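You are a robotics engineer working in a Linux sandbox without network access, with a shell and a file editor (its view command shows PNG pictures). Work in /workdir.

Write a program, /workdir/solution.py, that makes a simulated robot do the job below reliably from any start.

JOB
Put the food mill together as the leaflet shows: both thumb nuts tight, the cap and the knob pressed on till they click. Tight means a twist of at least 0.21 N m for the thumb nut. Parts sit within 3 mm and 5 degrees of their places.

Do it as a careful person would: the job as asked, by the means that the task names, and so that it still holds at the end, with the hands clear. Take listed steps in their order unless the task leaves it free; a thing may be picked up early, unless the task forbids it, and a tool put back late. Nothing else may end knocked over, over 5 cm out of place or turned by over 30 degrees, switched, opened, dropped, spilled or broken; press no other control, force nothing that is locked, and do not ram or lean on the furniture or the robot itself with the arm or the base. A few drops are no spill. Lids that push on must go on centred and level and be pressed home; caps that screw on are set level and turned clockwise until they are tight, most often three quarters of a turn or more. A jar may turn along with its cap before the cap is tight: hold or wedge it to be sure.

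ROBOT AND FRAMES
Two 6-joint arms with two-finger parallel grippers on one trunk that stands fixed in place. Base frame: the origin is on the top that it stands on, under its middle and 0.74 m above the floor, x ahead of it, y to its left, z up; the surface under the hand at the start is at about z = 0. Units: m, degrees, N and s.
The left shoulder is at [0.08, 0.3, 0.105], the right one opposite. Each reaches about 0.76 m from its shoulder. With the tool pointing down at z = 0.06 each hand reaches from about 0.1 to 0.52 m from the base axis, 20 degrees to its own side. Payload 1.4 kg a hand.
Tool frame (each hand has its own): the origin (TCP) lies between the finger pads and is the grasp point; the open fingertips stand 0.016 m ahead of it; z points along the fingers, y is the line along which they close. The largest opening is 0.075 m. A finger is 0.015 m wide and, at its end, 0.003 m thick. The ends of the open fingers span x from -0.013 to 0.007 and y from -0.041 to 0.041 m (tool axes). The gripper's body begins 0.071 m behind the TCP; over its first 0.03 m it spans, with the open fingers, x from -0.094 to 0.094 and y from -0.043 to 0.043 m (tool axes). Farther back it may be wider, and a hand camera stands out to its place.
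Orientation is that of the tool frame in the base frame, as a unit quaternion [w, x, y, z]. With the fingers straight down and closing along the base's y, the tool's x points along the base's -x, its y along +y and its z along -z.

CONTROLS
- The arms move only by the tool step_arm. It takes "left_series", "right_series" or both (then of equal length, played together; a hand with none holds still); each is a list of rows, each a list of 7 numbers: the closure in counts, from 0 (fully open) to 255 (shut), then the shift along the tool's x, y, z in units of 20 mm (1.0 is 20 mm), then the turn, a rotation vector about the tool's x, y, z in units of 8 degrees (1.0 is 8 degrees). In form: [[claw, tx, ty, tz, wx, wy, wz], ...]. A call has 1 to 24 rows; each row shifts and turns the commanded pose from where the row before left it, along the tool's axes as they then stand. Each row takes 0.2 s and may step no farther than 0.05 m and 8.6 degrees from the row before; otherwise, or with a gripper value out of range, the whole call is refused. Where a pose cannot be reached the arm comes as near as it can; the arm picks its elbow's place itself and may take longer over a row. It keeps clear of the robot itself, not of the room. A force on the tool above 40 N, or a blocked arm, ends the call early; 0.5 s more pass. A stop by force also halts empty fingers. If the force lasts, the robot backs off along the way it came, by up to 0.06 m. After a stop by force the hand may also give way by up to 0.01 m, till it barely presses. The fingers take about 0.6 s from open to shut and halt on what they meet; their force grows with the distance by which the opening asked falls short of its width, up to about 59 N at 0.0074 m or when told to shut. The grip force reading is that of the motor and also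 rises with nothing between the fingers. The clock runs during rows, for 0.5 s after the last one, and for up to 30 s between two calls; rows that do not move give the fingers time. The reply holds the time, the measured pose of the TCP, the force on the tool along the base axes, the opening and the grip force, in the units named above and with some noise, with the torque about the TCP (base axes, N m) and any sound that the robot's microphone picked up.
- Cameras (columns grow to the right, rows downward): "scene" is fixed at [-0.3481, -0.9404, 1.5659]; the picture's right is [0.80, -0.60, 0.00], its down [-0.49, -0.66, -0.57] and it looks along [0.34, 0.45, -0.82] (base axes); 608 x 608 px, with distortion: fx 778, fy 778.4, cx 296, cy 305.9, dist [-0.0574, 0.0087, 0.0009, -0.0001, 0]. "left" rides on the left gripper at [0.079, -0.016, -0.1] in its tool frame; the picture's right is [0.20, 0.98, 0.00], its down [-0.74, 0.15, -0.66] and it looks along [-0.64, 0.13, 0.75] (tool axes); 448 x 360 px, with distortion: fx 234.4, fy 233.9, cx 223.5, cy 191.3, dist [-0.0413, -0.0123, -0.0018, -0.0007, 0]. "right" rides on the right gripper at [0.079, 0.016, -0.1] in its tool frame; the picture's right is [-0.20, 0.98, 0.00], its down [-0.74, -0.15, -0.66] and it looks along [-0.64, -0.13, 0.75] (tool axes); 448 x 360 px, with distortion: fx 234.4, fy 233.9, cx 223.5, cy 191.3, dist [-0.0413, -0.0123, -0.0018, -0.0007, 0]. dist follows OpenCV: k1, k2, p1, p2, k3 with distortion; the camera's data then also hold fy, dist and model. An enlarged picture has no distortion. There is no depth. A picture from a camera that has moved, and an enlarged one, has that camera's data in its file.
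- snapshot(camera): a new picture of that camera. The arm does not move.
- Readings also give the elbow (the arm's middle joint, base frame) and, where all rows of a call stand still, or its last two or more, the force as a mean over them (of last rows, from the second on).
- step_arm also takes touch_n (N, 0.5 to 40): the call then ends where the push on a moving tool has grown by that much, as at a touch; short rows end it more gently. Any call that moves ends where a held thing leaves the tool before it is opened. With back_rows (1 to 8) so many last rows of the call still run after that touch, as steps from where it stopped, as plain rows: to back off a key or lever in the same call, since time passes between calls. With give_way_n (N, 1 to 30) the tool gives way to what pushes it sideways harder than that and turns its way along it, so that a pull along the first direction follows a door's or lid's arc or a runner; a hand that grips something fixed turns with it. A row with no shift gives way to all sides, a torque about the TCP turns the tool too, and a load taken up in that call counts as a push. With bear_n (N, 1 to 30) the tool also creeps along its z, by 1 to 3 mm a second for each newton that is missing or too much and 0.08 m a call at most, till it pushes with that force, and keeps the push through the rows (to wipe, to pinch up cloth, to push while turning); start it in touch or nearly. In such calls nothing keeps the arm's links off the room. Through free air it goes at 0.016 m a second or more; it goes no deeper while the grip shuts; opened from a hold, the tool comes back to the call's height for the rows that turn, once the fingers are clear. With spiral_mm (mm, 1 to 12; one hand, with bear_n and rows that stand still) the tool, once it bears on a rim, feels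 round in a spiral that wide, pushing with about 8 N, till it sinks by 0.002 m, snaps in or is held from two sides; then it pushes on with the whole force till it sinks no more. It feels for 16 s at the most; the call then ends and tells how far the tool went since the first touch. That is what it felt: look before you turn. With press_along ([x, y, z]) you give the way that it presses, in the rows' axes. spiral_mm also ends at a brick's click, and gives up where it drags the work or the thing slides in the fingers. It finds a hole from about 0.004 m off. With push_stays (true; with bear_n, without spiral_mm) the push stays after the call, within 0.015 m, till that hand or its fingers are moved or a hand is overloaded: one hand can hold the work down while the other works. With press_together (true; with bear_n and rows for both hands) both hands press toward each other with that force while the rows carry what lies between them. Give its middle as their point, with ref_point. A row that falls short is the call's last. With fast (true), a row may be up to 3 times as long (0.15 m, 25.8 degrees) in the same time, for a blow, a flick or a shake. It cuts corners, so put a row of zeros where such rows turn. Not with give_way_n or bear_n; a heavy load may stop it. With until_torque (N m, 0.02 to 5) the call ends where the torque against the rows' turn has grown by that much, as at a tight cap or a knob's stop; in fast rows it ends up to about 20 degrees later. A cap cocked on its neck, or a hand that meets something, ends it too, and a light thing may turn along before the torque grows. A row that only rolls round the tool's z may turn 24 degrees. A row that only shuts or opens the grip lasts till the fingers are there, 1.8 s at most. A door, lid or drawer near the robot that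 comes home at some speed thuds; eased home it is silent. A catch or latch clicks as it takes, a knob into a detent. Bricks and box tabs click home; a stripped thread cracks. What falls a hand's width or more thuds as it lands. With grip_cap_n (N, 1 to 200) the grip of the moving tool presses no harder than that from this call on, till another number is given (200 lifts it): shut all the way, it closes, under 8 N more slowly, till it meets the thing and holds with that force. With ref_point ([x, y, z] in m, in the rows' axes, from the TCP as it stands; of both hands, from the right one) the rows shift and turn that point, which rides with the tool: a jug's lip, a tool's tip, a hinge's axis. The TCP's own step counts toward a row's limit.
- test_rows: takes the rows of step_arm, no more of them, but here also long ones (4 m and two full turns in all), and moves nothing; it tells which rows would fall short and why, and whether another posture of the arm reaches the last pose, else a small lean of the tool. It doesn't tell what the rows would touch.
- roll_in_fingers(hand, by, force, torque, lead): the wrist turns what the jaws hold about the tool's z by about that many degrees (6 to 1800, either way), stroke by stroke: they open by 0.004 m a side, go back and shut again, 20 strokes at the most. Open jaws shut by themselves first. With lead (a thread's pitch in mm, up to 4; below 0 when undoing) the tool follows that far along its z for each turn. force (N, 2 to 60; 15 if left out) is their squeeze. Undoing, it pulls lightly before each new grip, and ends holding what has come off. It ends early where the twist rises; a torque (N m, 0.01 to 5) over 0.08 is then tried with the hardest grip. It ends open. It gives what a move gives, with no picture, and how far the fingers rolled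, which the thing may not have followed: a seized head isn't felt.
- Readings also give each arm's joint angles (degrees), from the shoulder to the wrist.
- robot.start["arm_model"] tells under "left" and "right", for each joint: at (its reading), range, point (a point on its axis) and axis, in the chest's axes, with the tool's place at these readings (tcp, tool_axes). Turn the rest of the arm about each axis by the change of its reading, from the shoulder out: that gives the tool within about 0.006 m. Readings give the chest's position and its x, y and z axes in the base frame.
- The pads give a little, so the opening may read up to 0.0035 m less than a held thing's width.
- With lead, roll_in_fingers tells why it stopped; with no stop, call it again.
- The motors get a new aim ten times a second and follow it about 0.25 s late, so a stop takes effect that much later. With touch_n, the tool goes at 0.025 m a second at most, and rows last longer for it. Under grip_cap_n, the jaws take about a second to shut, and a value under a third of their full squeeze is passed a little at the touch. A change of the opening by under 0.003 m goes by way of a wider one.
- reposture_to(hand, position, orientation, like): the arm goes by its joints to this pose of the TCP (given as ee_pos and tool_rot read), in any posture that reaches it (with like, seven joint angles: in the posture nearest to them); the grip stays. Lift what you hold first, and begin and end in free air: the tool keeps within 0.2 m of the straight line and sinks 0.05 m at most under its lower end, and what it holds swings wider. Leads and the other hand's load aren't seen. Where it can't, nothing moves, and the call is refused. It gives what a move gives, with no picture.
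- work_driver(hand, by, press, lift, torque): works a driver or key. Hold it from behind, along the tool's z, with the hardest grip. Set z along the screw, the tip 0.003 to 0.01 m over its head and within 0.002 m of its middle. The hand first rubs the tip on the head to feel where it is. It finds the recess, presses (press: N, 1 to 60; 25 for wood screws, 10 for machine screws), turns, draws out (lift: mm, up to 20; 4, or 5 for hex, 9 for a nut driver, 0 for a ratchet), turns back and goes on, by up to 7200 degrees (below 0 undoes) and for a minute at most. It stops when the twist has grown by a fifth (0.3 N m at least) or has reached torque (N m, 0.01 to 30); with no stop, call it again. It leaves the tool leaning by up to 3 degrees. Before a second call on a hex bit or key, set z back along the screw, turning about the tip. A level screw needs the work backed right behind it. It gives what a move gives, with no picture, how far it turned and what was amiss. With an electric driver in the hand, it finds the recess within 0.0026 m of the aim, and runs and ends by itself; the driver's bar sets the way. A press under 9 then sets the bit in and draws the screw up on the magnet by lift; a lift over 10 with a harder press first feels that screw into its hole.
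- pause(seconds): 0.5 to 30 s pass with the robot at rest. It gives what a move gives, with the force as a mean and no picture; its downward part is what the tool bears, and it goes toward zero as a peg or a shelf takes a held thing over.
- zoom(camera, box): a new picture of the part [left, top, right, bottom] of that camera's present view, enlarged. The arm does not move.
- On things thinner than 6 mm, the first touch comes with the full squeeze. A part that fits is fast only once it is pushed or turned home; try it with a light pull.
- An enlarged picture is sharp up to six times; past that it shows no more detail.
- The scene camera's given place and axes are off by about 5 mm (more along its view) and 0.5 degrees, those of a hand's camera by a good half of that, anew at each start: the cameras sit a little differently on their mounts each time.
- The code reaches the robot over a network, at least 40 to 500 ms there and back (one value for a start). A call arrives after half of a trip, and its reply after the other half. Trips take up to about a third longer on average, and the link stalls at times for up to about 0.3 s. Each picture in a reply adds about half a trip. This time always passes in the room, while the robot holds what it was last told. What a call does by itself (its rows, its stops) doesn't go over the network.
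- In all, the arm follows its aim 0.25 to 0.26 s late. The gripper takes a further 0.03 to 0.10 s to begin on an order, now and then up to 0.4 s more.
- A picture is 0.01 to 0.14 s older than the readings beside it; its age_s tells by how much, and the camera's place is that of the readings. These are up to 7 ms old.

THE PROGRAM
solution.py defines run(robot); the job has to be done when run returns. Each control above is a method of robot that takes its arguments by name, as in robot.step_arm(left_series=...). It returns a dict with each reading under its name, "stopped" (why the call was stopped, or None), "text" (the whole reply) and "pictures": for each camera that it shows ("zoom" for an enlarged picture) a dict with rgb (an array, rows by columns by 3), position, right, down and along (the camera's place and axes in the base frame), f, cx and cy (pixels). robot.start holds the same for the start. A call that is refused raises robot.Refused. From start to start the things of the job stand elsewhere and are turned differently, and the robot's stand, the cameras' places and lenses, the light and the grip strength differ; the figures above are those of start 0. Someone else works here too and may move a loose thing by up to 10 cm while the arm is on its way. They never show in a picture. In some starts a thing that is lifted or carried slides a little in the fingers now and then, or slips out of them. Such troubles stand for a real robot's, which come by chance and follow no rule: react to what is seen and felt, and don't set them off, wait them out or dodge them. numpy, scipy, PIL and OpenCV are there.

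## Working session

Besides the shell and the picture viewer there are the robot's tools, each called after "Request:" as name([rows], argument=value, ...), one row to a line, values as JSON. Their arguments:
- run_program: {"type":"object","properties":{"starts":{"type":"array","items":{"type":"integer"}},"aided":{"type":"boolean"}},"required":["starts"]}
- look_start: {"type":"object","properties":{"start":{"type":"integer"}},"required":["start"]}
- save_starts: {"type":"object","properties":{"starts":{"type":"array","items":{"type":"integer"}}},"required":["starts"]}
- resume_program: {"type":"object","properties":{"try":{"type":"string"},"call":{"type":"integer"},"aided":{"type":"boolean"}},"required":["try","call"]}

Start 0 reads:
time_s: 0.0
left_ee_pos: [0.3978, 0.2945, 0.1155]
left_tool_rot: [-0.004, -0.001, 1.0, -0.007]
left_ft_force: [0.2, 0.6, -0.5]
left_moment: [0.0, -0.01, 0.02]
left_gripper_width: 0.0751
left_grasp_force: 0.1
left_joint angles: [0.5, 25.0, 0.0, 76.2, 79.2, 89.2, 0.6]
left_elbow: [0.1907, 0.3002, 0.3455]
right_ee_pos: [0.3987, -0.2956, 0.1208]
right_tool_rot: [-0.01, 0.001, 1.0, 0.004]
right_ft_force: [-0.2, 0.6, 0.0]
right_moment: [0.0, -0.02, 0.03]
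right_gripper_width: 0.0751
right_grasp_force: 0.0
right_joint angles: [0.4, 26.1, 0.0, 73.6, 81.5, 89.5, 0.5]
right_elbow: [0.195, -0.3007, 0.3405]
chest position: [-0.0001, 0.0001, 0.1051]
chest axes: [[1.0, 0.0, 0.0], [0.0, 1.0, 0.0], [0.0, 0.0, 1.0]]
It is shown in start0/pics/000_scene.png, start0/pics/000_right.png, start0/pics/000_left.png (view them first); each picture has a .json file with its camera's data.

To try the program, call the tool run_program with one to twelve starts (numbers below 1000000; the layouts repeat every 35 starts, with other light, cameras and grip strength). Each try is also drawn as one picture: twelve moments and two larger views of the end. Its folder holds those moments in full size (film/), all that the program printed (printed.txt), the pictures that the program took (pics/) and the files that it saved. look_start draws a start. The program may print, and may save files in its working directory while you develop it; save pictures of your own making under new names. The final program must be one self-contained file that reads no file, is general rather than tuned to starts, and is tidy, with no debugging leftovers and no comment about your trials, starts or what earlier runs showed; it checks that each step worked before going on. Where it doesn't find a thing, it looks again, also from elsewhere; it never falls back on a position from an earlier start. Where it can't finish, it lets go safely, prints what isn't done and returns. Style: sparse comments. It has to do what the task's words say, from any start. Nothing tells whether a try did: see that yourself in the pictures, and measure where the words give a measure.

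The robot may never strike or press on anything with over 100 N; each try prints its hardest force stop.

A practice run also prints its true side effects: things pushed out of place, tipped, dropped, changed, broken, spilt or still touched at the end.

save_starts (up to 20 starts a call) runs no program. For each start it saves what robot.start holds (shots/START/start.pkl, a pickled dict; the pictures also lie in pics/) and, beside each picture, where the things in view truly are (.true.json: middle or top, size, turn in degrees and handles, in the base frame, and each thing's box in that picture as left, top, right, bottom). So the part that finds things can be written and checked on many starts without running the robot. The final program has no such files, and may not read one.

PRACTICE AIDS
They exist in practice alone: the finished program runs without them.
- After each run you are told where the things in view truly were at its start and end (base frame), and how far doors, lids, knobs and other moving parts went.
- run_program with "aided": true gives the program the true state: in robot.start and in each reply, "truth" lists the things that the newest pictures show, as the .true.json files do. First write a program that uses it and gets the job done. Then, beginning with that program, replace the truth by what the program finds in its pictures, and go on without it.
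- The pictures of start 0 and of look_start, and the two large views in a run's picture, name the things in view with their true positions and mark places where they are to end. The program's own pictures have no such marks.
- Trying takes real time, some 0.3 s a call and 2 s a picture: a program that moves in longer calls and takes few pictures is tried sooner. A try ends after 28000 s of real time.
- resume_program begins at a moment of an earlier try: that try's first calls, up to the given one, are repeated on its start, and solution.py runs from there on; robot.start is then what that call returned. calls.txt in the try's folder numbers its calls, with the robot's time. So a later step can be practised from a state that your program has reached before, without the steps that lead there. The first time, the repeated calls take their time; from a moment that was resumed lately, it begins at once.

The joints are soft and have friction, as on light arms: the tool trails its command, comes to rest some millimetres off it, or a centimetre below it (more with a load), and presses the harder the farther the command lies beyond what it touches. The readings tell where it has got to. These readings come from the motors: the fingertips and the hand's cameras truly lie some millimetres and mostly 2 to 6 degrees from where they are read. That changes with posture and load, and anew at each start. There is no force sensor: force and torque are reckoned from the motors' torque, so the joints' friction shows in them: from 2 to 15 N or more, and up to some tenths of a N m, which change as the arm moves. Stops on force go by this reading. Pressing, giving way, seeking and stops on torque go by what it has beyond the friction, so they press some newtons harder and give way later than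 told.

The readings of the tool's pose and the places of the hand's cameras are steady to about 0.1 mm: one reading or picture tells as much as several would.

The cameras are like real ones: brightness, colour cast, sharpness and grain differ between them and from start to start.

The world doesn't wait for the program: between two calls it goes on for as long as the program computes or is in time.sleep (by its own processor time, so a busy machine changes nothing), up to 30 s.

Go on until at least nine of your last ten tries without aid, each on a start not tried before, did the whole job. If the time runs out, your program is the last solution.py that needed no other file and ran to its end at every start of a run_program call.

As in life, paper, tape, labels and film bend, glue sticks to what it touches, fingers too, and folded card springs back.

```bash
cd /workdir; ls -laR . | head -50; cat start0/pics/*.json; nproc; free -g
```

```text
.:
total 16
drwxr-xr-x  4 agent agent 4096 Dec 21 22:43 .
drwxr-xr-x 22 root  root  4096 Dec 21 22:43 ..
drwxr-xr-x  2 agent agent 4096 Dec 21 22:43 pics
drwxr-xr-x  3 agent agent 4096 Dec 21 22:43 start0

./pics:
total 8
drwxr-xr-x 2 agent agent 4096 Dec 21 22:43 .
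drwxr-xr-x 4 agent agent 4096 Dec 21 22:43 ..

./start0:
total 12
drwxr-xr-x 3 agent agent 4096 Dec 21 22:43 .
drwxr-xr-x 4 agent agent 4096 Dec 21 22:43 ..
drwxr-xr-x 2 agent agent 4096 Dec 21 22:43 pics

./start0/pics:
total 940
drwxr-xr-x 2 agent agent   4096 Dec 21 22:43 .
drwxr-xr-x 3 agent agent   4096 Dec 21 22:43 ..
-rw-r--r-- 1 agent agent    278 Jan  1  1970 000_left.json
-rw-r--r-- 1 agent agent 215592 Jan  1  1970 000_left.png
-rw-r--r-- 1 agent agent    280 Jan  1  1970 000_right.json
-rw-r--r-- 1 agent agent 197107 Jan  1  1970 000_right.png
-rw-r--r-- 1 agent agent    279 Jan  1  1970 000_scene.json
-rw-r--r-- 1 agent agent 523973 Jan  1  1970 000_scene.png
{"position": [0.3203, 0.2786, 0.2169], "right": [-0.2045, 0.9788, -0.0114], "down": [0.7445, 0.163, 0.6475], "along": [0.6356, 0.1239, -0.762], "f": 234.4, "cx": 223.5, "cy": 191.3, "fy": 233.9, "dist": [-0.0413, -0.0123, -0.0018, -0.0007, 0], "model": "radial", "age_s": 0.023}{"position": [0.3226, -0.2794, 0.2227], "right": [0.205, 0.9788, 0.0042], "down": [0.7522, -0.1603, 0.6391], "along": [0.6262, -0.1278, -0.7691], "f": 234.4, "cx": 223.5, "cy": 191.3, "fy": 233.9, "dist": [-0.0413, -0.0123, -0.0018, -0.0007, 0], "model": "radial", "age_s": 0.018}{"position": [-0.3481, -0.9404, 1.5659], "right": [0.8017, -0.5977, 0.0], "down": [-0.4926, -0.6608, -0.5663], "along": [0.3385, 0.4541, -0.8242], "f": 778.0, "cx": 296.0, "cy": 305.9, "fy": 778.4, "dist": [-0.0574, 0.0087, 0.0009, -0.0001, 0], "model": "radial", "age_s": 0.062}2
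               total        used        free      shared  buff/cache   available
Mem:               3           0           3           0           0           3
Swap:              0           0           0
```

View /workdir/start0/pics/000_scene.png

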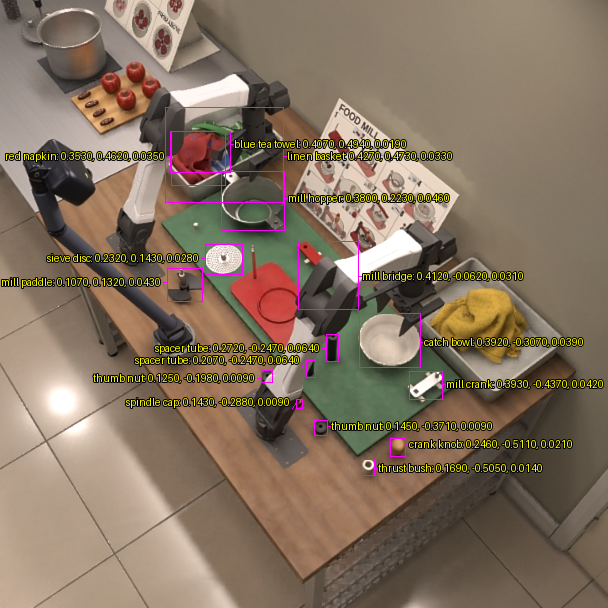

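View /workdir/start0/pics/000_right.png

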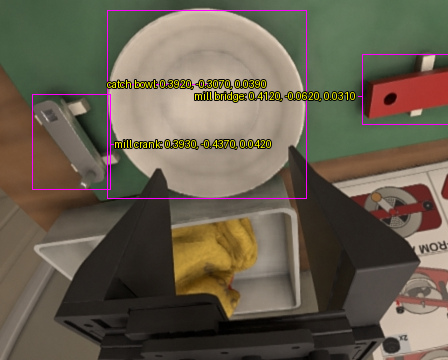

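View /workdir/start0/pics/000_left.png

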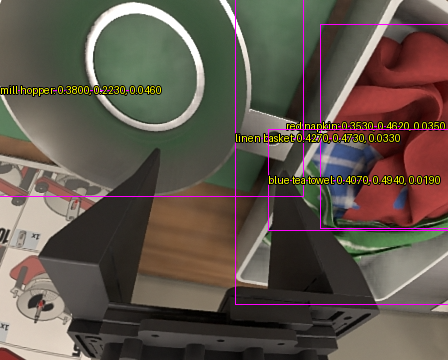

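Request:
save_starts(starts=[0,1,2,3,4,5,6,7,8,9,10,11,12,13,14,15,16,17,18,19])

```text
shots/0: start.pkl, pics/000_scene.true.json, pics/000_right.true.json, pics/000_left.true.json
shots/1: start.pkl, pics/000_scene.true.json, pics/000_right.true.json, pics/000_left.true.json
shots/2: start.pkl, pics/000_scene.true.json, pics/000_right.true.json, pics/000_left.true.json
shots/3: start.pkl, pics/000_scene.true.json, pics/000_right.true.json, pics/000_left.true.json
shots/4: start.pkl, pics/000_scene.true.json, pics/000_right.true.json, pics/000_left.true.json
shots/5: start.pkl, pics/000_scene.true.json, pics/000_right.true.json, pics/000_left.true.json
shots/6: start.pkl, pics/000_scene.true.json, pics/000_right.true.json, pics/000_left.true.json
shots/7: start.pkl, pics/000_scene.true.json, pics/000_right.true.json, pics/000_left.true.json
shots/8: start.pkl, pics/000_scene.true.json, pics/000_right.true.json, pics/000_left.true.json
shots/9: start.pkl, pics/000_scene.true.json, pics/000_right.true.json, pics/000_left.true.json
shots/10: start.pkl, pics/000_scene.true.json, pics/000_right.true.json, pics/000_left.true.json
shots/11: start.pkl, pics/000_scene.true.json, pics/000_right.true.json, pics/000_left.true.json
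shots/12: start.pkl, pics/000_scene.true.json, pics/000_right.true.json, pics/000_left.true.json
shots/13: start.pkl, pics/000_scene.true.json, pics/000_right.true.json, pics/000_left.true.json
shots/14: start.pkl, pics/000_scene.true.json, pics/000_right.true.json, pics/000_left.true.json
shots/15: start.pkl, pics/000_scene.true.json, pics/000_right.true.json, pics/000_left.true.json
shots/16: start.pkl, pics/000_scene.true.json, pics/000_right.true.json, pics/000_left.true.json
shots/17: start.pkl, pics/000_scene.true.json, pics/000_right.true.json, pics/000_left.true.json
shots/18: start.pkl, pics/000_scene.true.json, pics/000_right.true.json, pics/000_left.true.json
shots/19: start.pkl, pics/000_scene.true.json, pics/000_right.true.json, pics/000_left.true.json
```

```bash
cd /workdir; cat > solution.py <<'E'
import numpy as np
def run(robot):
    print({k:v for k,v in robot.start.items() if k!='pictures'})
    for box in ([295,90,465,260],[300,95,400,195],[365,140,465,240],[290,150,390,250],[160,220,320,380],[215,235,315,335],[160,230,260,330],[205,155,305,255],[250,330,350,440],[340,400,440,500],[355,310,455,410],[280,220,380,320]):
        r=robot.zoom(camera='scene',box=box)
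        print(r['text'])
E
```

```text
(no output)
```

Request:
run_program(starts=[0], aided=true)

```text
start 0: the program ran to its end; ended at 4 s after 12 calls; force stops 0; side effects: none; picture: runs/002_start0/film.png
truly, at the start (base frame, m): catch bowl middle [0.392, -0.307, 0.039], turned -90.0 degrees; spacer tube middle [0.272, -0.247, 0.064], turned -90.0 degrees; spacer tube middle [0.207, -0.247, 0.064], turned -90.0 degrees; mill hopper middle [0.38, 0.223, 0.046], turned -90.0 degrees; sieve disc middle [0.232, 0.143, 0.028], turned -90.0 degrees; mill paddle middle [0.107, 0.132, 0.043], turned 144.0 degrees; thrust bush middle [0.169, -0.505, 0.014], turned 32.0 degrees; mill bridge middle [0.412, -0.062, 0.031], turned -90.0 degrees; mill crank middle [0.393, -0.437, 0.042], turned 0.0 degrees; thumb nut middle [0.125, -0.198, 0.009], turned 27.0 degrees; thumb nut middle [0.145, -0.371, 0.009], turned -134.0 degrees; spindle cap middle [0.143, -0.288, 0.009], turned 28.0 degrees; crank knob middle [0.246, -0.511, 0.021], turned 105.0 degrees; red napkin middle [0.353, 0.462, 0.035]; linen basket middle [0.427, 0.473, 0.033], turned 0.0 degrees; blue tea towel middle [0.407, 0.494, 0.019]
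truly, at the end (base frame, m): catch bowl middle [0.392, -0.307, 0.039], turned -90.0 degrees; spacer tube middle [0.272, -0.247, 0.064], turned -90.0 degrees; spacer tube middle [0.207, -0.247, 0.064], turned -90.0 degrees; mill hopper middle [0.38, 0.223, 0.046], turned -90.0 degrees; sieve disc middle [0.232, 0.143, 0.028], turned -90.0 degrees; mill paddle middle [0.107, 0.132, 0.043], turned 144.0 degrees; thrust bush middle [0.169, -0.505, 0.014], turned 32.0 degrees; mill bridge middle [0.412, -0.062, 0.031], turned -90.0 degrees; mill crank middle [0.393, -0.437, 0.042], turned 0.0 degrees; thumb nut middle [0.125, -0.198, 0.009], turned 27.0 degrees; thumb nut middle [0.145, -0.371, 0.009], turned -134.0 degrees; spindle cap middle [0.143, -0.288, 0.009], turned 28.0 degrees; crank knob middle [0.246, -0.511, 0.021], turned 105.0 degrees; red napkin middle [0.353, 0.462, 0.035]; linen basket middle [0.427, 0.473, 0.033], turned 0.0 degrees; blue tea towel middle [0.407, 0.494, 0.019]
': [0.0, 0.042]}, {'name': 'red napkin', 'centre': [0.353, 0.462, 0.035], 'corners': [[0.287, 0.442, 0.019], [0.355, 0.365, 0.036], [0.48, 0.463, 0.023], [0.335, 0.571, 0.014]], 'top_z': 0.076}, {'name': 'linen basket', 'centre': [0.427, 0.473, 0.033], 'size': [0.3, 0.224, 0.065], 'yaw': 0.0, 'tilt': 0, 'foot_top_z': [0.0, 0.065]}, {'name': 'blue tea towel', 'centre': [0.407, 0.494, 0.019], 'corners': [[0.294, 0.541, 0.007], [0.402, 0.374, 0.005], [0.56, 0.429, 0.006], [0.407, 0.572, 0.025]], 'top_z': 0.062}], 'arm_model': {'left': {'at': [0.5, 25.01, 0.0, 76.25, 79.22, 89.19, 0.59], 'range': [[-148.0, 173.0], [-88.0, 118.0], [0.0, 0.0], [2.0, 175.0], [-88.0, 88.0], [2.0, 178.0], [-118.0, 118.0]], 'point': [[0.06, 0.3, -0.0409], [0.08, 0.2998, 0.0], [0.08, 0.2998, 0.0], [0.1916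, 0.2988, 0.2393], [0.4436, 0.2967, 0.2503], [0.4825, 0.2963, 0.176], [0.4427, 0.2962, 0.141]], 'axis': [[0.0, 0.0, -1.0], [0.0087, 1.0, 0.0], [0.0, 0.0, 0.0], [0.0087, 1.0, 0.0], [0.0087, 1.0, 0.0], [0.9999, -0.0087, -0.0083], [0.0084, 0.014, 0.9999]], 'slides': [False, False, False, False, False, False, False], 'tcp': [0.3976, 0.2943, 0.0104], 'tool_axes': [[-1.0, -0.0016, 0.0084], [-0.0018, 0.9999, -0.014], [-0.0084, -0.014, -0.9999]]}, 'right': {'at': [0.43, 26.07, 0.0, 73.62, 81.49, 89.51, 0.54], 'range': [[-148.0, 173.0], [-88.0, 118.0], [0.0, 0.0], [2.0, 175.0], [-88.0, 88.0], [2.0, 178.0], [-118.0, 118.0]], 'point': [[0.06, -0.3, -0.0409], [0.08, -0.2998, 0.0], [0.08, -0.2998, 0.0], [0.196, -0.299, 0.2372], [0.4476, -0.2971, 0.2551], [0.4856, -0.2968, 0.1803], [0.4454, -0.2968, 0.1458]], 'axis': [[0.0, 0.0, 1.0], [-0.0075, 1.0, 0.0], [0.0, 0.0, 0.0], [-0.0075, 1.0, 0.0], [-0.0075, 1.0, 0.0], [-0.9998, -0.0075, 0.0207], [-0.0208, 0.0084, -0.9998]], 'slides': [False, False, False, False, False, False, False], 'tcp': [0.3986, -0.2956, 0.0157], 'tool_axes': [[-0.9998, 0.0019, 0.0208], [0.0021, 1.0, 0.0083], [-0.0208, 0.0084, -0.9998]]}}}
3.54 times; it has an f, cx and cy of its own
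6.02 times; it has an f, cx and cy of its own
6.02 times; it has an f, cx and cy of its own
6.05 times; it has an f, cx and cy of its own
3.79 times; it has an f, cx and cy of its own
6.07 times; it has an f, cx and cy of its own
6.06 times; it has an f, cx and cy of its own
6.05 times; it has an f, cx and cy of its own
5.52 times; it has an f, cx and cy of its own
6.03 times; it has an f, cx and cy of its own
6.05 times; it has an f, cx and cy of its own
6.07 times; it has an f, cx and cy of its own
```

```bash
cd /workdir; ls -R runs/002_start0 | head -70; cat runs/002_start0/printed.txt | head -c 9000; echo; cat shots/0/pics/000_scene.true.json; cat runs/002_start0/calls.txt
```

```text
runs/002_start0:
calls.txt
film
film.png
pics
printed.txt
solution.py

runs/002_start0/film:
00_0s.png
01_0s.png
02_0s.png
03_0s.png
04_0s.png
05_0s.png
06_4s.png
07_4s.png
08_4s.png
09_4s.png
10_4s.png
11_4s.png

runs/002_start0/pics:
000_left.json
000_left.png
000_right.json
000_right.png
000_scene.json
000_scene.png
001_zoom.json
001_zoom.png
002_zoom.json
002_zoom.png
003_zoom.json
003_zoom.png
004_zoom.json
004_zoom.png
005_zoom.json
005_zoom.png
006_zoom.json
006_zoom.png
007_zoom.json
007_zoom.png
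008_zoom.json
008_zoom.png
009_zoom.json
009_zoom.png
010_zoom.json
010_zoom.png
011_zoom.json
011_zoom.png
012_zoom.json
012_zoom.png
{'stopped': None, 'text': 'time_s: 0.0\nleft_ee_pos: [0.3978, 0.2945, 0.1155]\nleft_tool_rot: [-0.004, -0.001, 1.0, -0.007]\nleft_ft_force: [0.2, 0.6, -0.5]\nleft_moment: [0.0, -0.01, 0.02]\nleft_gripper_width: 0.0751\nleft_grasp_force: 0.1\nleft_joint angles: [0.5, 25.0, 0.0, 76.2, 79.2, 89.2, 0.6]\nleft_elbow: [0.1907, 0.3002, 0.3455]\nright_ee_pos: [0.3987, -0.2956, 0.1208]\nright_tool_rot: [-0.01, 0.001, 1.0, 0.004]\nright_ft_force: [-0.2, 0.6, 0.0]\nright_moment: [0.0, -0.02, 0.03]\nright_gripper_width: 0.0751\nright_grasp_force: 0.0\nright_joint angles: [0.4, 26.1, 0.0, 73.6, 81.5, 89.5, 0.5]\nright_elbow: [0.195, -0.3007, 0.3405]\nchest position: [-0.0001, 0.0001, 0.1051]\nchest axes: [[1.0, 0.0, 0.0], [0.0, 1.0, 0.0], [0.0, 0.0, 1.0]]', 'time_s': 0.0, 'left_ee_pos': [0.3978, 0.2945, 0.1155], 'left_tool_rot': [-0.004, -0.001, 1.0, -0.007], 'left_ft_force': [0.2, 0.6, -0.5], 'left_moment': [0.0, -0.01, 0.02], 'left_gripper_width': 0.0751, 'left_grasp_force': 0.1, 'left_joint angles': [0.5, 25.0, 0.0, 76.2, 79.2, 89.2, 0.6], 'left_elbow': [0.1907, 0.3002, 0.3455], 'right_ee_pos': [0.3987, -0.2956, 0.1208], 'right_tool_rot': [-0.01, 0.001, 1.0, 0.004], 'right_ft_force': [-0.2, 0.6, 0.0], 'right_moment': [0.0, -0.02, 0.03], 'right_gripper_width': 0.0751, 'right_grasp_force': 0.0, 'right_joint angles': [0.4, 26.1, 0.0, 73.6, 81.5, 89.5, 0.5], 'right_elbow': [0.195, -0.3007, 0.3405], 'chest position': [-0.0001, 0.0001, 0.1051], 'chest axes': [[1.0, 0.0, 0.0], [0.0, 1.0, 0.0], [0.0, 0.0, 1.0]], 'truth': [{'name': 'catch bowl', 'centre': [0.392, -0.307, 0.039], 'size': [0.14, 0.14, 0.046], 'yaw': -90.0, 'tilt': 0, 'foot_top_z': [0.016, 0.062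]}, {'name': 'spacer tube', 'centre': [0.272, -0.247, 0.064], 'size': [0.022, 0.021, 0.095], 'yaw': -90.0, 'tilt': 0, 'foot_top_z': [0.016, 0.111]}, {'name': 'spacer tube', 'centre': [0.207, -0.247, 0.064], 'size': [0.022, 0.021, 0.095], 'yaw': -90.0, 'tilt': 0, 'foot_top_z': [0.016, 0.111]}, {'name': 'mill hopper', 'centre': [0.38, 0.223, 0.046], 'size': [0.234, 0.164, 0.059], 'yaw': -90.0, 'tilt': 0, 'foot_top_z': [0.016, 0.075]}, {'name': 'sieve disc', 'centre': [0.232, 0.143, 0.028], 'size': [0.094, 0.094, 0.023], 'yaw': -90.0, 'tilt': 0, 'foot_top_z': [0.016, 0.039]}, {'name': 'mill paddle', 'centre': [0.107, 0.132, 0.043], 'size': [0.086, 0.086, 0.087], 'yaw': 144.0, 'tilt': 0, 'foot_top_z': [0.0, 0.087]}, {'name': 'thrust bush', 'centre': [0.169, -0.505, 0.014], 'size': [0.024, 0.023, 0.027], 'yaw': 32.0, 'tilt': 0, 'foot_top_z': [0.0, 0.027]}, {'name': 'mill bridge', 'centre': [0.412, -0.062, 0.031], 'size': [0.234, 0.028, 0.01], 'yaw': -90.0, 'tilt': 0, 'foot_top_z': [0.026, 0.036]}, {'name': 'mill crank', 'centre': [0.393, -0.437, 0.042], 'size': [0.085, 0.024, 0.031], 'yaw': 0.0, 'tilt': 0, 'foot_top_z': [0.026, 0.057]}, {'name': 'thumb nut', 'centre': [0.125, -0.198, 0.009], 'size': [0.03, 0.03, 0.018], 'yaw': 27.0, 'tilt': 0, 'foot_top_z': [0.0, 0.018]}, {'name': 'thumb nut', 'centre': [0.145, -0.371, 0.009], 'size': [0.03, 0.03, 0.018], 'yaw': -134.0, 'tilt': 0, 'foot_top_z': [0.0, 0.018]}, {'name': 'spindle cap', 'centre': [0.143, -0.288, 0.009], 'size': [0.022, 0.022, 0.017], 'yaw': 28.0, 'tilt': 0, 'foot_top_z': [0.0, 0.017]}, {'name': 'crank knob', 'centre': [0.246, -0.511, 0.021], 'size': [0.03, 0.03, 0.042], 'yaw': 105.0, 'tilt': 0, 'foot_top_z': [0.0, 0.042]}, {'name': 'red napkin', 'centre': [0.353, 0.462, 0.035], 'corners': [[0.287, 0.442, 0.019],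 [0.355, 0.365, 0.036], [0.48, 0.463, 0.023], [0.335, 0.571, 0.014]], 'top_z': 0.076}, {'name': 'linen basket', 'centre': [0.427, 0.473, 0.033], 'size': [0.3, 0.224, 0.065], 'yaw': 0.0, 'tilt': 0, 'foot_top_z': [0.0, 0.065]}, {'name': 'blue tea towel', 'centre': [0.407, 0.494, 0.019], 'corners': [[0.294, 0.541, 0.007], [0.402, 0.374, 0.005], [0.56, 0.429, 0.006], [0.407, 0.572, 0.025]], 'top_z': 0.062}], 'arm_model': {'left': {'at': [0.5, 25.01, 0.0, 76.25, 79.22, 89.19, 0.59], 'range': [[-148.0, 173.0], [-88.0, 118.0], [0.0, 0.0], [2.0, 175.0], [-88.0, 88.0], [2.0, 178.0], [-118.0, 118.0]], 'point': [[0.06, 0.3, -0.0409], [0.08, 0.2998, 0.0], [0.08, 0.2998, 0.0], [0.1916, 0.2988, 0.2393], [0.4436, 0.2967, 0.2503], [0.4825, 0.2963, 0.176], [0.4427, 0.2962, 0.141]], 'axis': [[0.0, 0.0, -1.0], [0.0087, 1.0, 0.0], [0.0, 0.0, 0.0], [0.0087, 1.0, 0.0], [0.0087, 1.0, 0.0], [0.9999, -0.0087, -0.0083], [0.0084, 0.014, 0.9999]], 'slides': [False, False, False, False, False, False, False], 'tcp': [0.3976, 0.2943, 0.0104], 'tool_axes': [[-1.0, -0.0016, 0.0084], [-0.0018, 0.9999, -0.014], [-0.0084, -0.014, -0.9999]]}, 'right': {'at': [0.43, 26.07, 0.0, 73.62, 81.49, 89.51, 0.54], 'range': [[-148.0, 173.0], [-88.0, 118.0], [0.0, 0.0], [2.0, 175.0], [-88.0, 88.0], [2.0, 178.0], [-118.0, 118.0]], 'point': [[0.06, -0.3, -0.0409], [0.08, -0.2998, 0.0], [0.08, -0.2998, 0.0], [0.196, -0.299, 0.2372], [0.4476, -0.2971, 0.2551], [0.4856, -0.2968, 0.1803], [0.4454, -0.2968, 0.1458]], 'axis': [[0.0, 0.0, 1.0], [-0.0075, 1.0, 0.0], [0.0, 0.0, 0.0], [-0.0075, 1.0, 0.0], [-0.0075, 1.0, 0.0], [-0.9998, -0.0075, 0.0207], [-0.0208, 0.0084, -0.9998]], 'slides': [False, False, False, False, False, False, False], 'tcp': [0.3986, -0.2956, 0.0157], 'tool_axes': [[-0.9998, 0.0019, 0.0208], [0.0021, 1.0, 0.0083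], [-0.0208, 0.0084, -0.9998]]}}}
3.54 times; it has an f, cx and cy of its own
6.02 times; it has an f, cx and cy of its own
6.02 times; it has an f, cx and cy of its own
6.05 times; it has an f, cx and cy of its own
3.79 times; it has an f, cx and cy of its own
6.07 times; it has an f, cx and cy of its own
6.06 times; it has an f, cx and cy of its own
6.05 times; it has an f, cx and cy of its own
5.52 times; it has an f, cx and cy of its own
6.03 times; it has an f, cx and cy of its own
6.05 times; it has an f, cx and cy of its own
6.07 times; it has an f, cx and cy of its own

{"time_s": 0.0, "things": [{"name": "catch bowl", "centre": [0.392, -0.307, 0.039], "size": [0.14, 0.14, 0.046], "yaw": -90.0, "tilt": 0, "foot_top_z": [0.016, 0.062], "box": [359, 313, 420, 367]}, {"name": "spacer tube", "centre": [0.272, -0.247, 0.064], "size": [0.022, 0.021, 0.095], "yaw": -90.0, "tilt": 0, "foot_top_z": [0.016, 0.111], "box": [326, 334, 338, 361]}, {"name": "spacer tube", "centre": [0.207, -0.247, 0.064], "size": [0.022, 0.021, 0.095], "yaw": -90.0, "tilt": 0, "foot_top_z": [0.016, 0.111], "box": [306, 360, 315, 377]}, {"name": "mill hopper", "centre": [0.38, 0.223, 0.046], "size": [0.234, 0.164, 0.059], "yaw": -90.0, "tilt": 0, "foot_top_z": [0.016, 0.075], "box": [221, 171, 284, 230]}, {"name": "sieve disc", "centre": [0.232, 0.143, 0.028], "size": [0.094, 0.094, 0.023], "yaw": -90.0, "tilt": 0, "foot_top_z": [0.016, 0.039], "box": [205, 244, 242, 274]}, {"name": "mill paddle", "centre": [0.107, 0.132, 0.043], "size": [0.086, 0.086, 0.087], "yaw": 144.0, "tilt": 0, "foot_top_z": [0.0, 0.087], "box": [167, 268, 202, 301]}, {"name": "thrust bush", "centre": [0.169, -0.505, 0.014], "size": [0.024, 0.023, 0.027], "yaw": 32.0, "tilt": 0, "foot_top_z": [0.0, 0.027], "box": [361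, 459, 374, 475]}, {"name": "mill bridge", "centre": [0.412, -0.062, 0.031], "size": [0.234, 0.028, 0.01], "yaw": -90.0, "tilt": 0, "foot_top_z": [0.026, 0.036], "box": [298, 241, 358, 309]}, {"name": "mill crank", "centre": [0.393, -0.437, 0.042], "size": [0.085, 0.024, 0.031], "yaw": 0.0, "tilt": 0, "foot_top_z": [0.026, 0.057], "box": [409, 371, 442, 399]}, {"name": "thumb nut", "centre": [0.125, -0.198, 0.009], "size": [0.03, 0.03, 0.018], "yaw": 27.0, "tilt": 0, "foot_top_z": [0.0, 0.018], "box": [261, 370, 272, 382]}, {"name": "thumb nut", "centre": [0.145, -0.371, 0.009], "size": [0.03, 0.03, 0.018], "yaw": -134.0, "tilt": 0, "foot_top_z": [0.0, 0.018], "box": [314, 420, 327, 435]}, {"name": "spindle cap", "centre": [0.143, -0.288, 0.009], "size": [0.022, 0.022, 0.017], "yaw": 28.0, "tilt": 0, "foot_top_z": [0.0, 0.017], "box": [296, 399, 302, 408]}, {"name": "crank knob", "centre": [0.246, -0.511, 0.021], "size": [0.03, 0.03, 0.042], "yaw": 105.0, "tilt": 0, "foot_top_z": [0.0, 0.042], "box": [390, 438, 405, 456]}, {"name": "red napkin", "centre": [0.353, 0.462, 0.035], "corners": [[0.287, 0.442, 0.019], [0.355, 0.365, 0.036], [0.48, 0.463, 0.023], [0.335, 0.571, 0.014]], "top_z": 0.076, "box": [171, 131, 225, 185]}, {"name": "linen basket", "centre": [0.427, 0.473, 0.033], "size": [0.3, 0.224, 0.065], "yaw": 0.0, "tilt": 0, "foot_top_z": [0.0, 0.065], "box": [165, 107, 283, 202]}, {"name": "blue tea towel", "centre": [0.407, 0.494, 0.019], "corners": [[0.294, 0.541, 0.007], [0.402, 0.374, 0.005], [0.56, 0.429, 0.006], [0.407, 0.572, 0.025]], "top_z": 0.062, "box": [170, 131, 230, 172]}]}1 0.1 s zoom
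2 0.5 s zoom
3 0.8 s zoom
4 1.1 s zoom
5 1.4 s zoom
6 1.8 s zoom
7 2.1 s zoom
8 2.4 s zoom
9 2.7 s zoom
10 3.0 s zoom
11 3.3 s zoom
12 3.6 s zoom
```

View /workdir/runs/002_start0/pics/001_zoom.png

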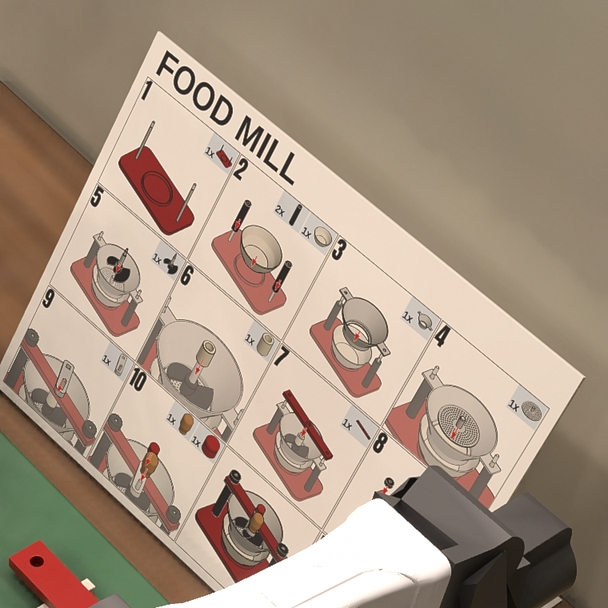

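View /workdir/runs/002_start0/pics/005_zoom.png

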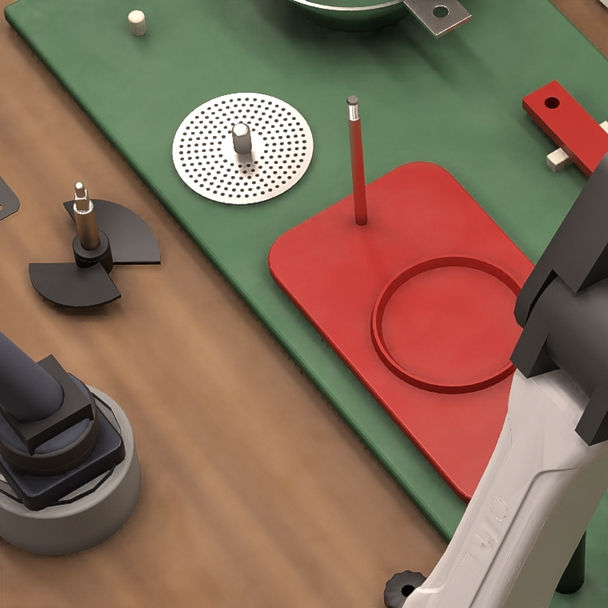

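View /workdir/runs/002_start0/film.png

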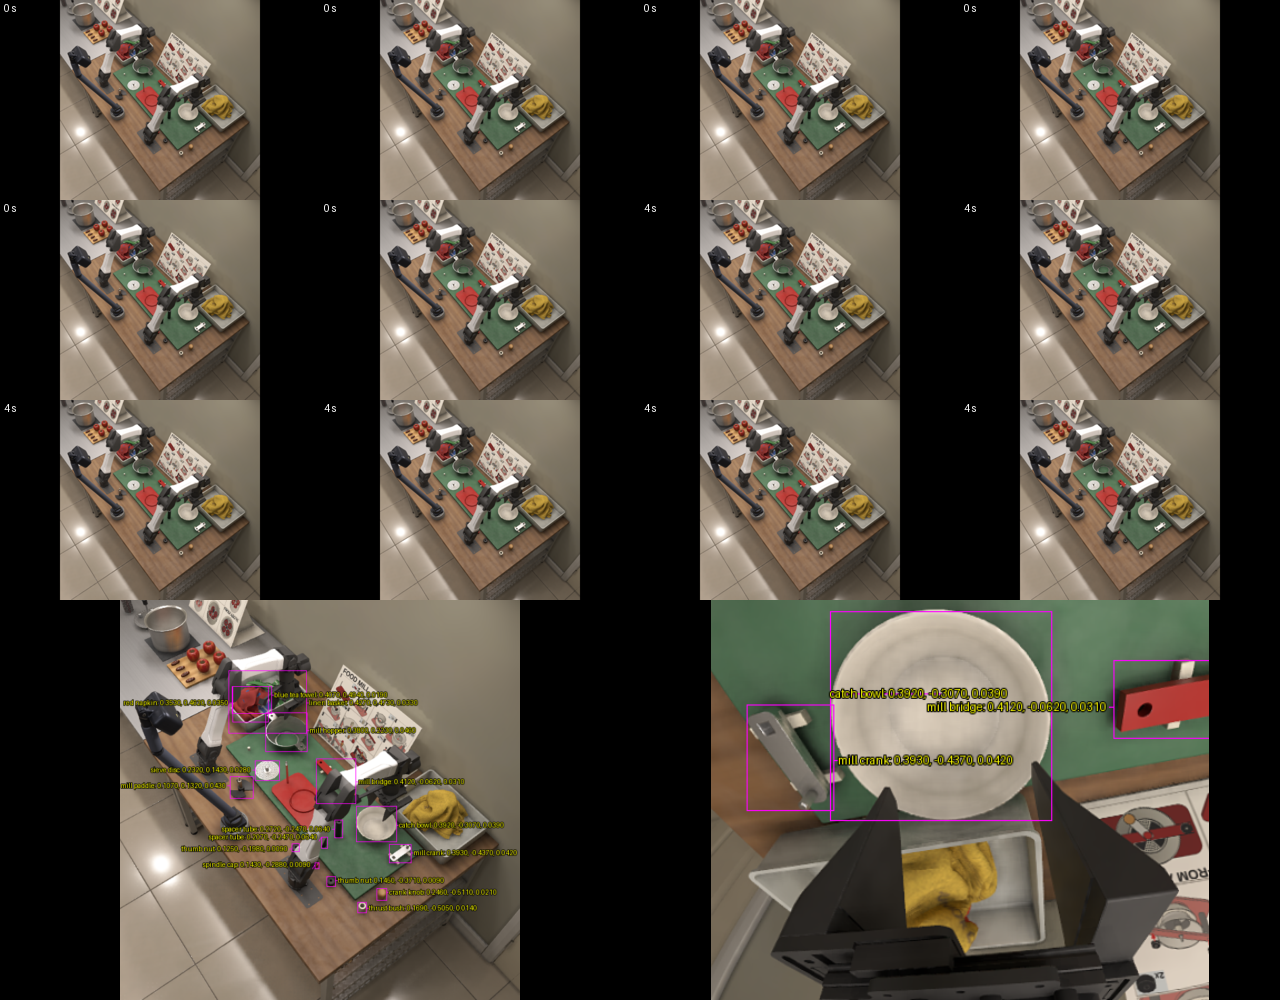

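```bash
cd /workdir; cat > mont.py <<'E'
import sys
from PIL import Image, ImageDraw
def mont(files,out,cols=2,scale=1.0,label=True):
    ims=[Image.open(f).convert('RGB') for f in files]
    ims=[i.resize((int(i.width*scale),int(i.height*scale)),Image.LANCZOS) for i in ims]
    w=max(i.width for i in ims);h=max(i.height for i in ims)
    rows=(len(ims)+cols-1)//cols
    M=Image.new('RGB',(w*cols,h*rows))
    for k,i in enumerate(ims):
        if label:
            d=ImageDraw.Draw(i); t='/'.join(files[k].split('/')[-3:]).replace('/pics','')[-34:]
            d.rectangle([0,0,6*len(t)+4,11],fill=(0,0,0)); d.text((2,0),t,fill=(255,255,0))
        M.paste(i,((k%cols)*w,(k//cols)*h))
    M.save(out)
if __name__=='__main__':
    mont(sys.argv[4:],sys.argv[1],int(sys.argv[2]),float(sys.argv[3]))
E
P=runs/002_start0/pics; python3 mont.py /tmp/a.png 2 1 $P/002_zoom.png $P/003_zoom.png $P/004_zoom.png $P/006_zoom.png; python3 mont.py /tmp/b.png 3 0.8 $P/007_zoom.png $P/008_zoom.png $P/009_zoom.png $P/010_zoom.png $P/011_zoom.png $P/012_zoom.png; python3 mont.py /tmp/c.png 3 0.9 shots/{1,2,3,4,5,6}/pics/000_scene.png; cat $P/002_zoom.json; python3 -c "import cv2,scipy,numpy,sys;print(cv2.__version__,scipy.__version__,numpy.__version__,sys.version)"; pip list 2>/dev/null; which gcc g++ cc
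```

```text
{"position": [-0.3481, -0.9404, 1.5659], "right": [0.8017, -0.5977, 0.0], "down": [-0.4926, -0.6608, -0.5663], "along": [0.3385, 0.4541, -0.8242], "f": 4681.3, "cx": -22.9, "cy": 1275.7, "age_s": 0.085}4.12.0 1.16.1 2.3.5 3.13.15 (main, Aug  5 2026, 12:25:43) [GCC 15.3.0]which: no gcc in (/usr/local/sbin:/usr/local/bin:/usr/sbin:/usr/bin:/sbin:/bin)
which: no g++ in (/usr/local/sbin:/usr/local/bin:/usr/sbin:/usr/bin:/sbin:/bin)
which: no cc in (/usr/local/sbin:/usr/local/bin:/usr/sbin:/usr/bin:/sbin:/bin)
```

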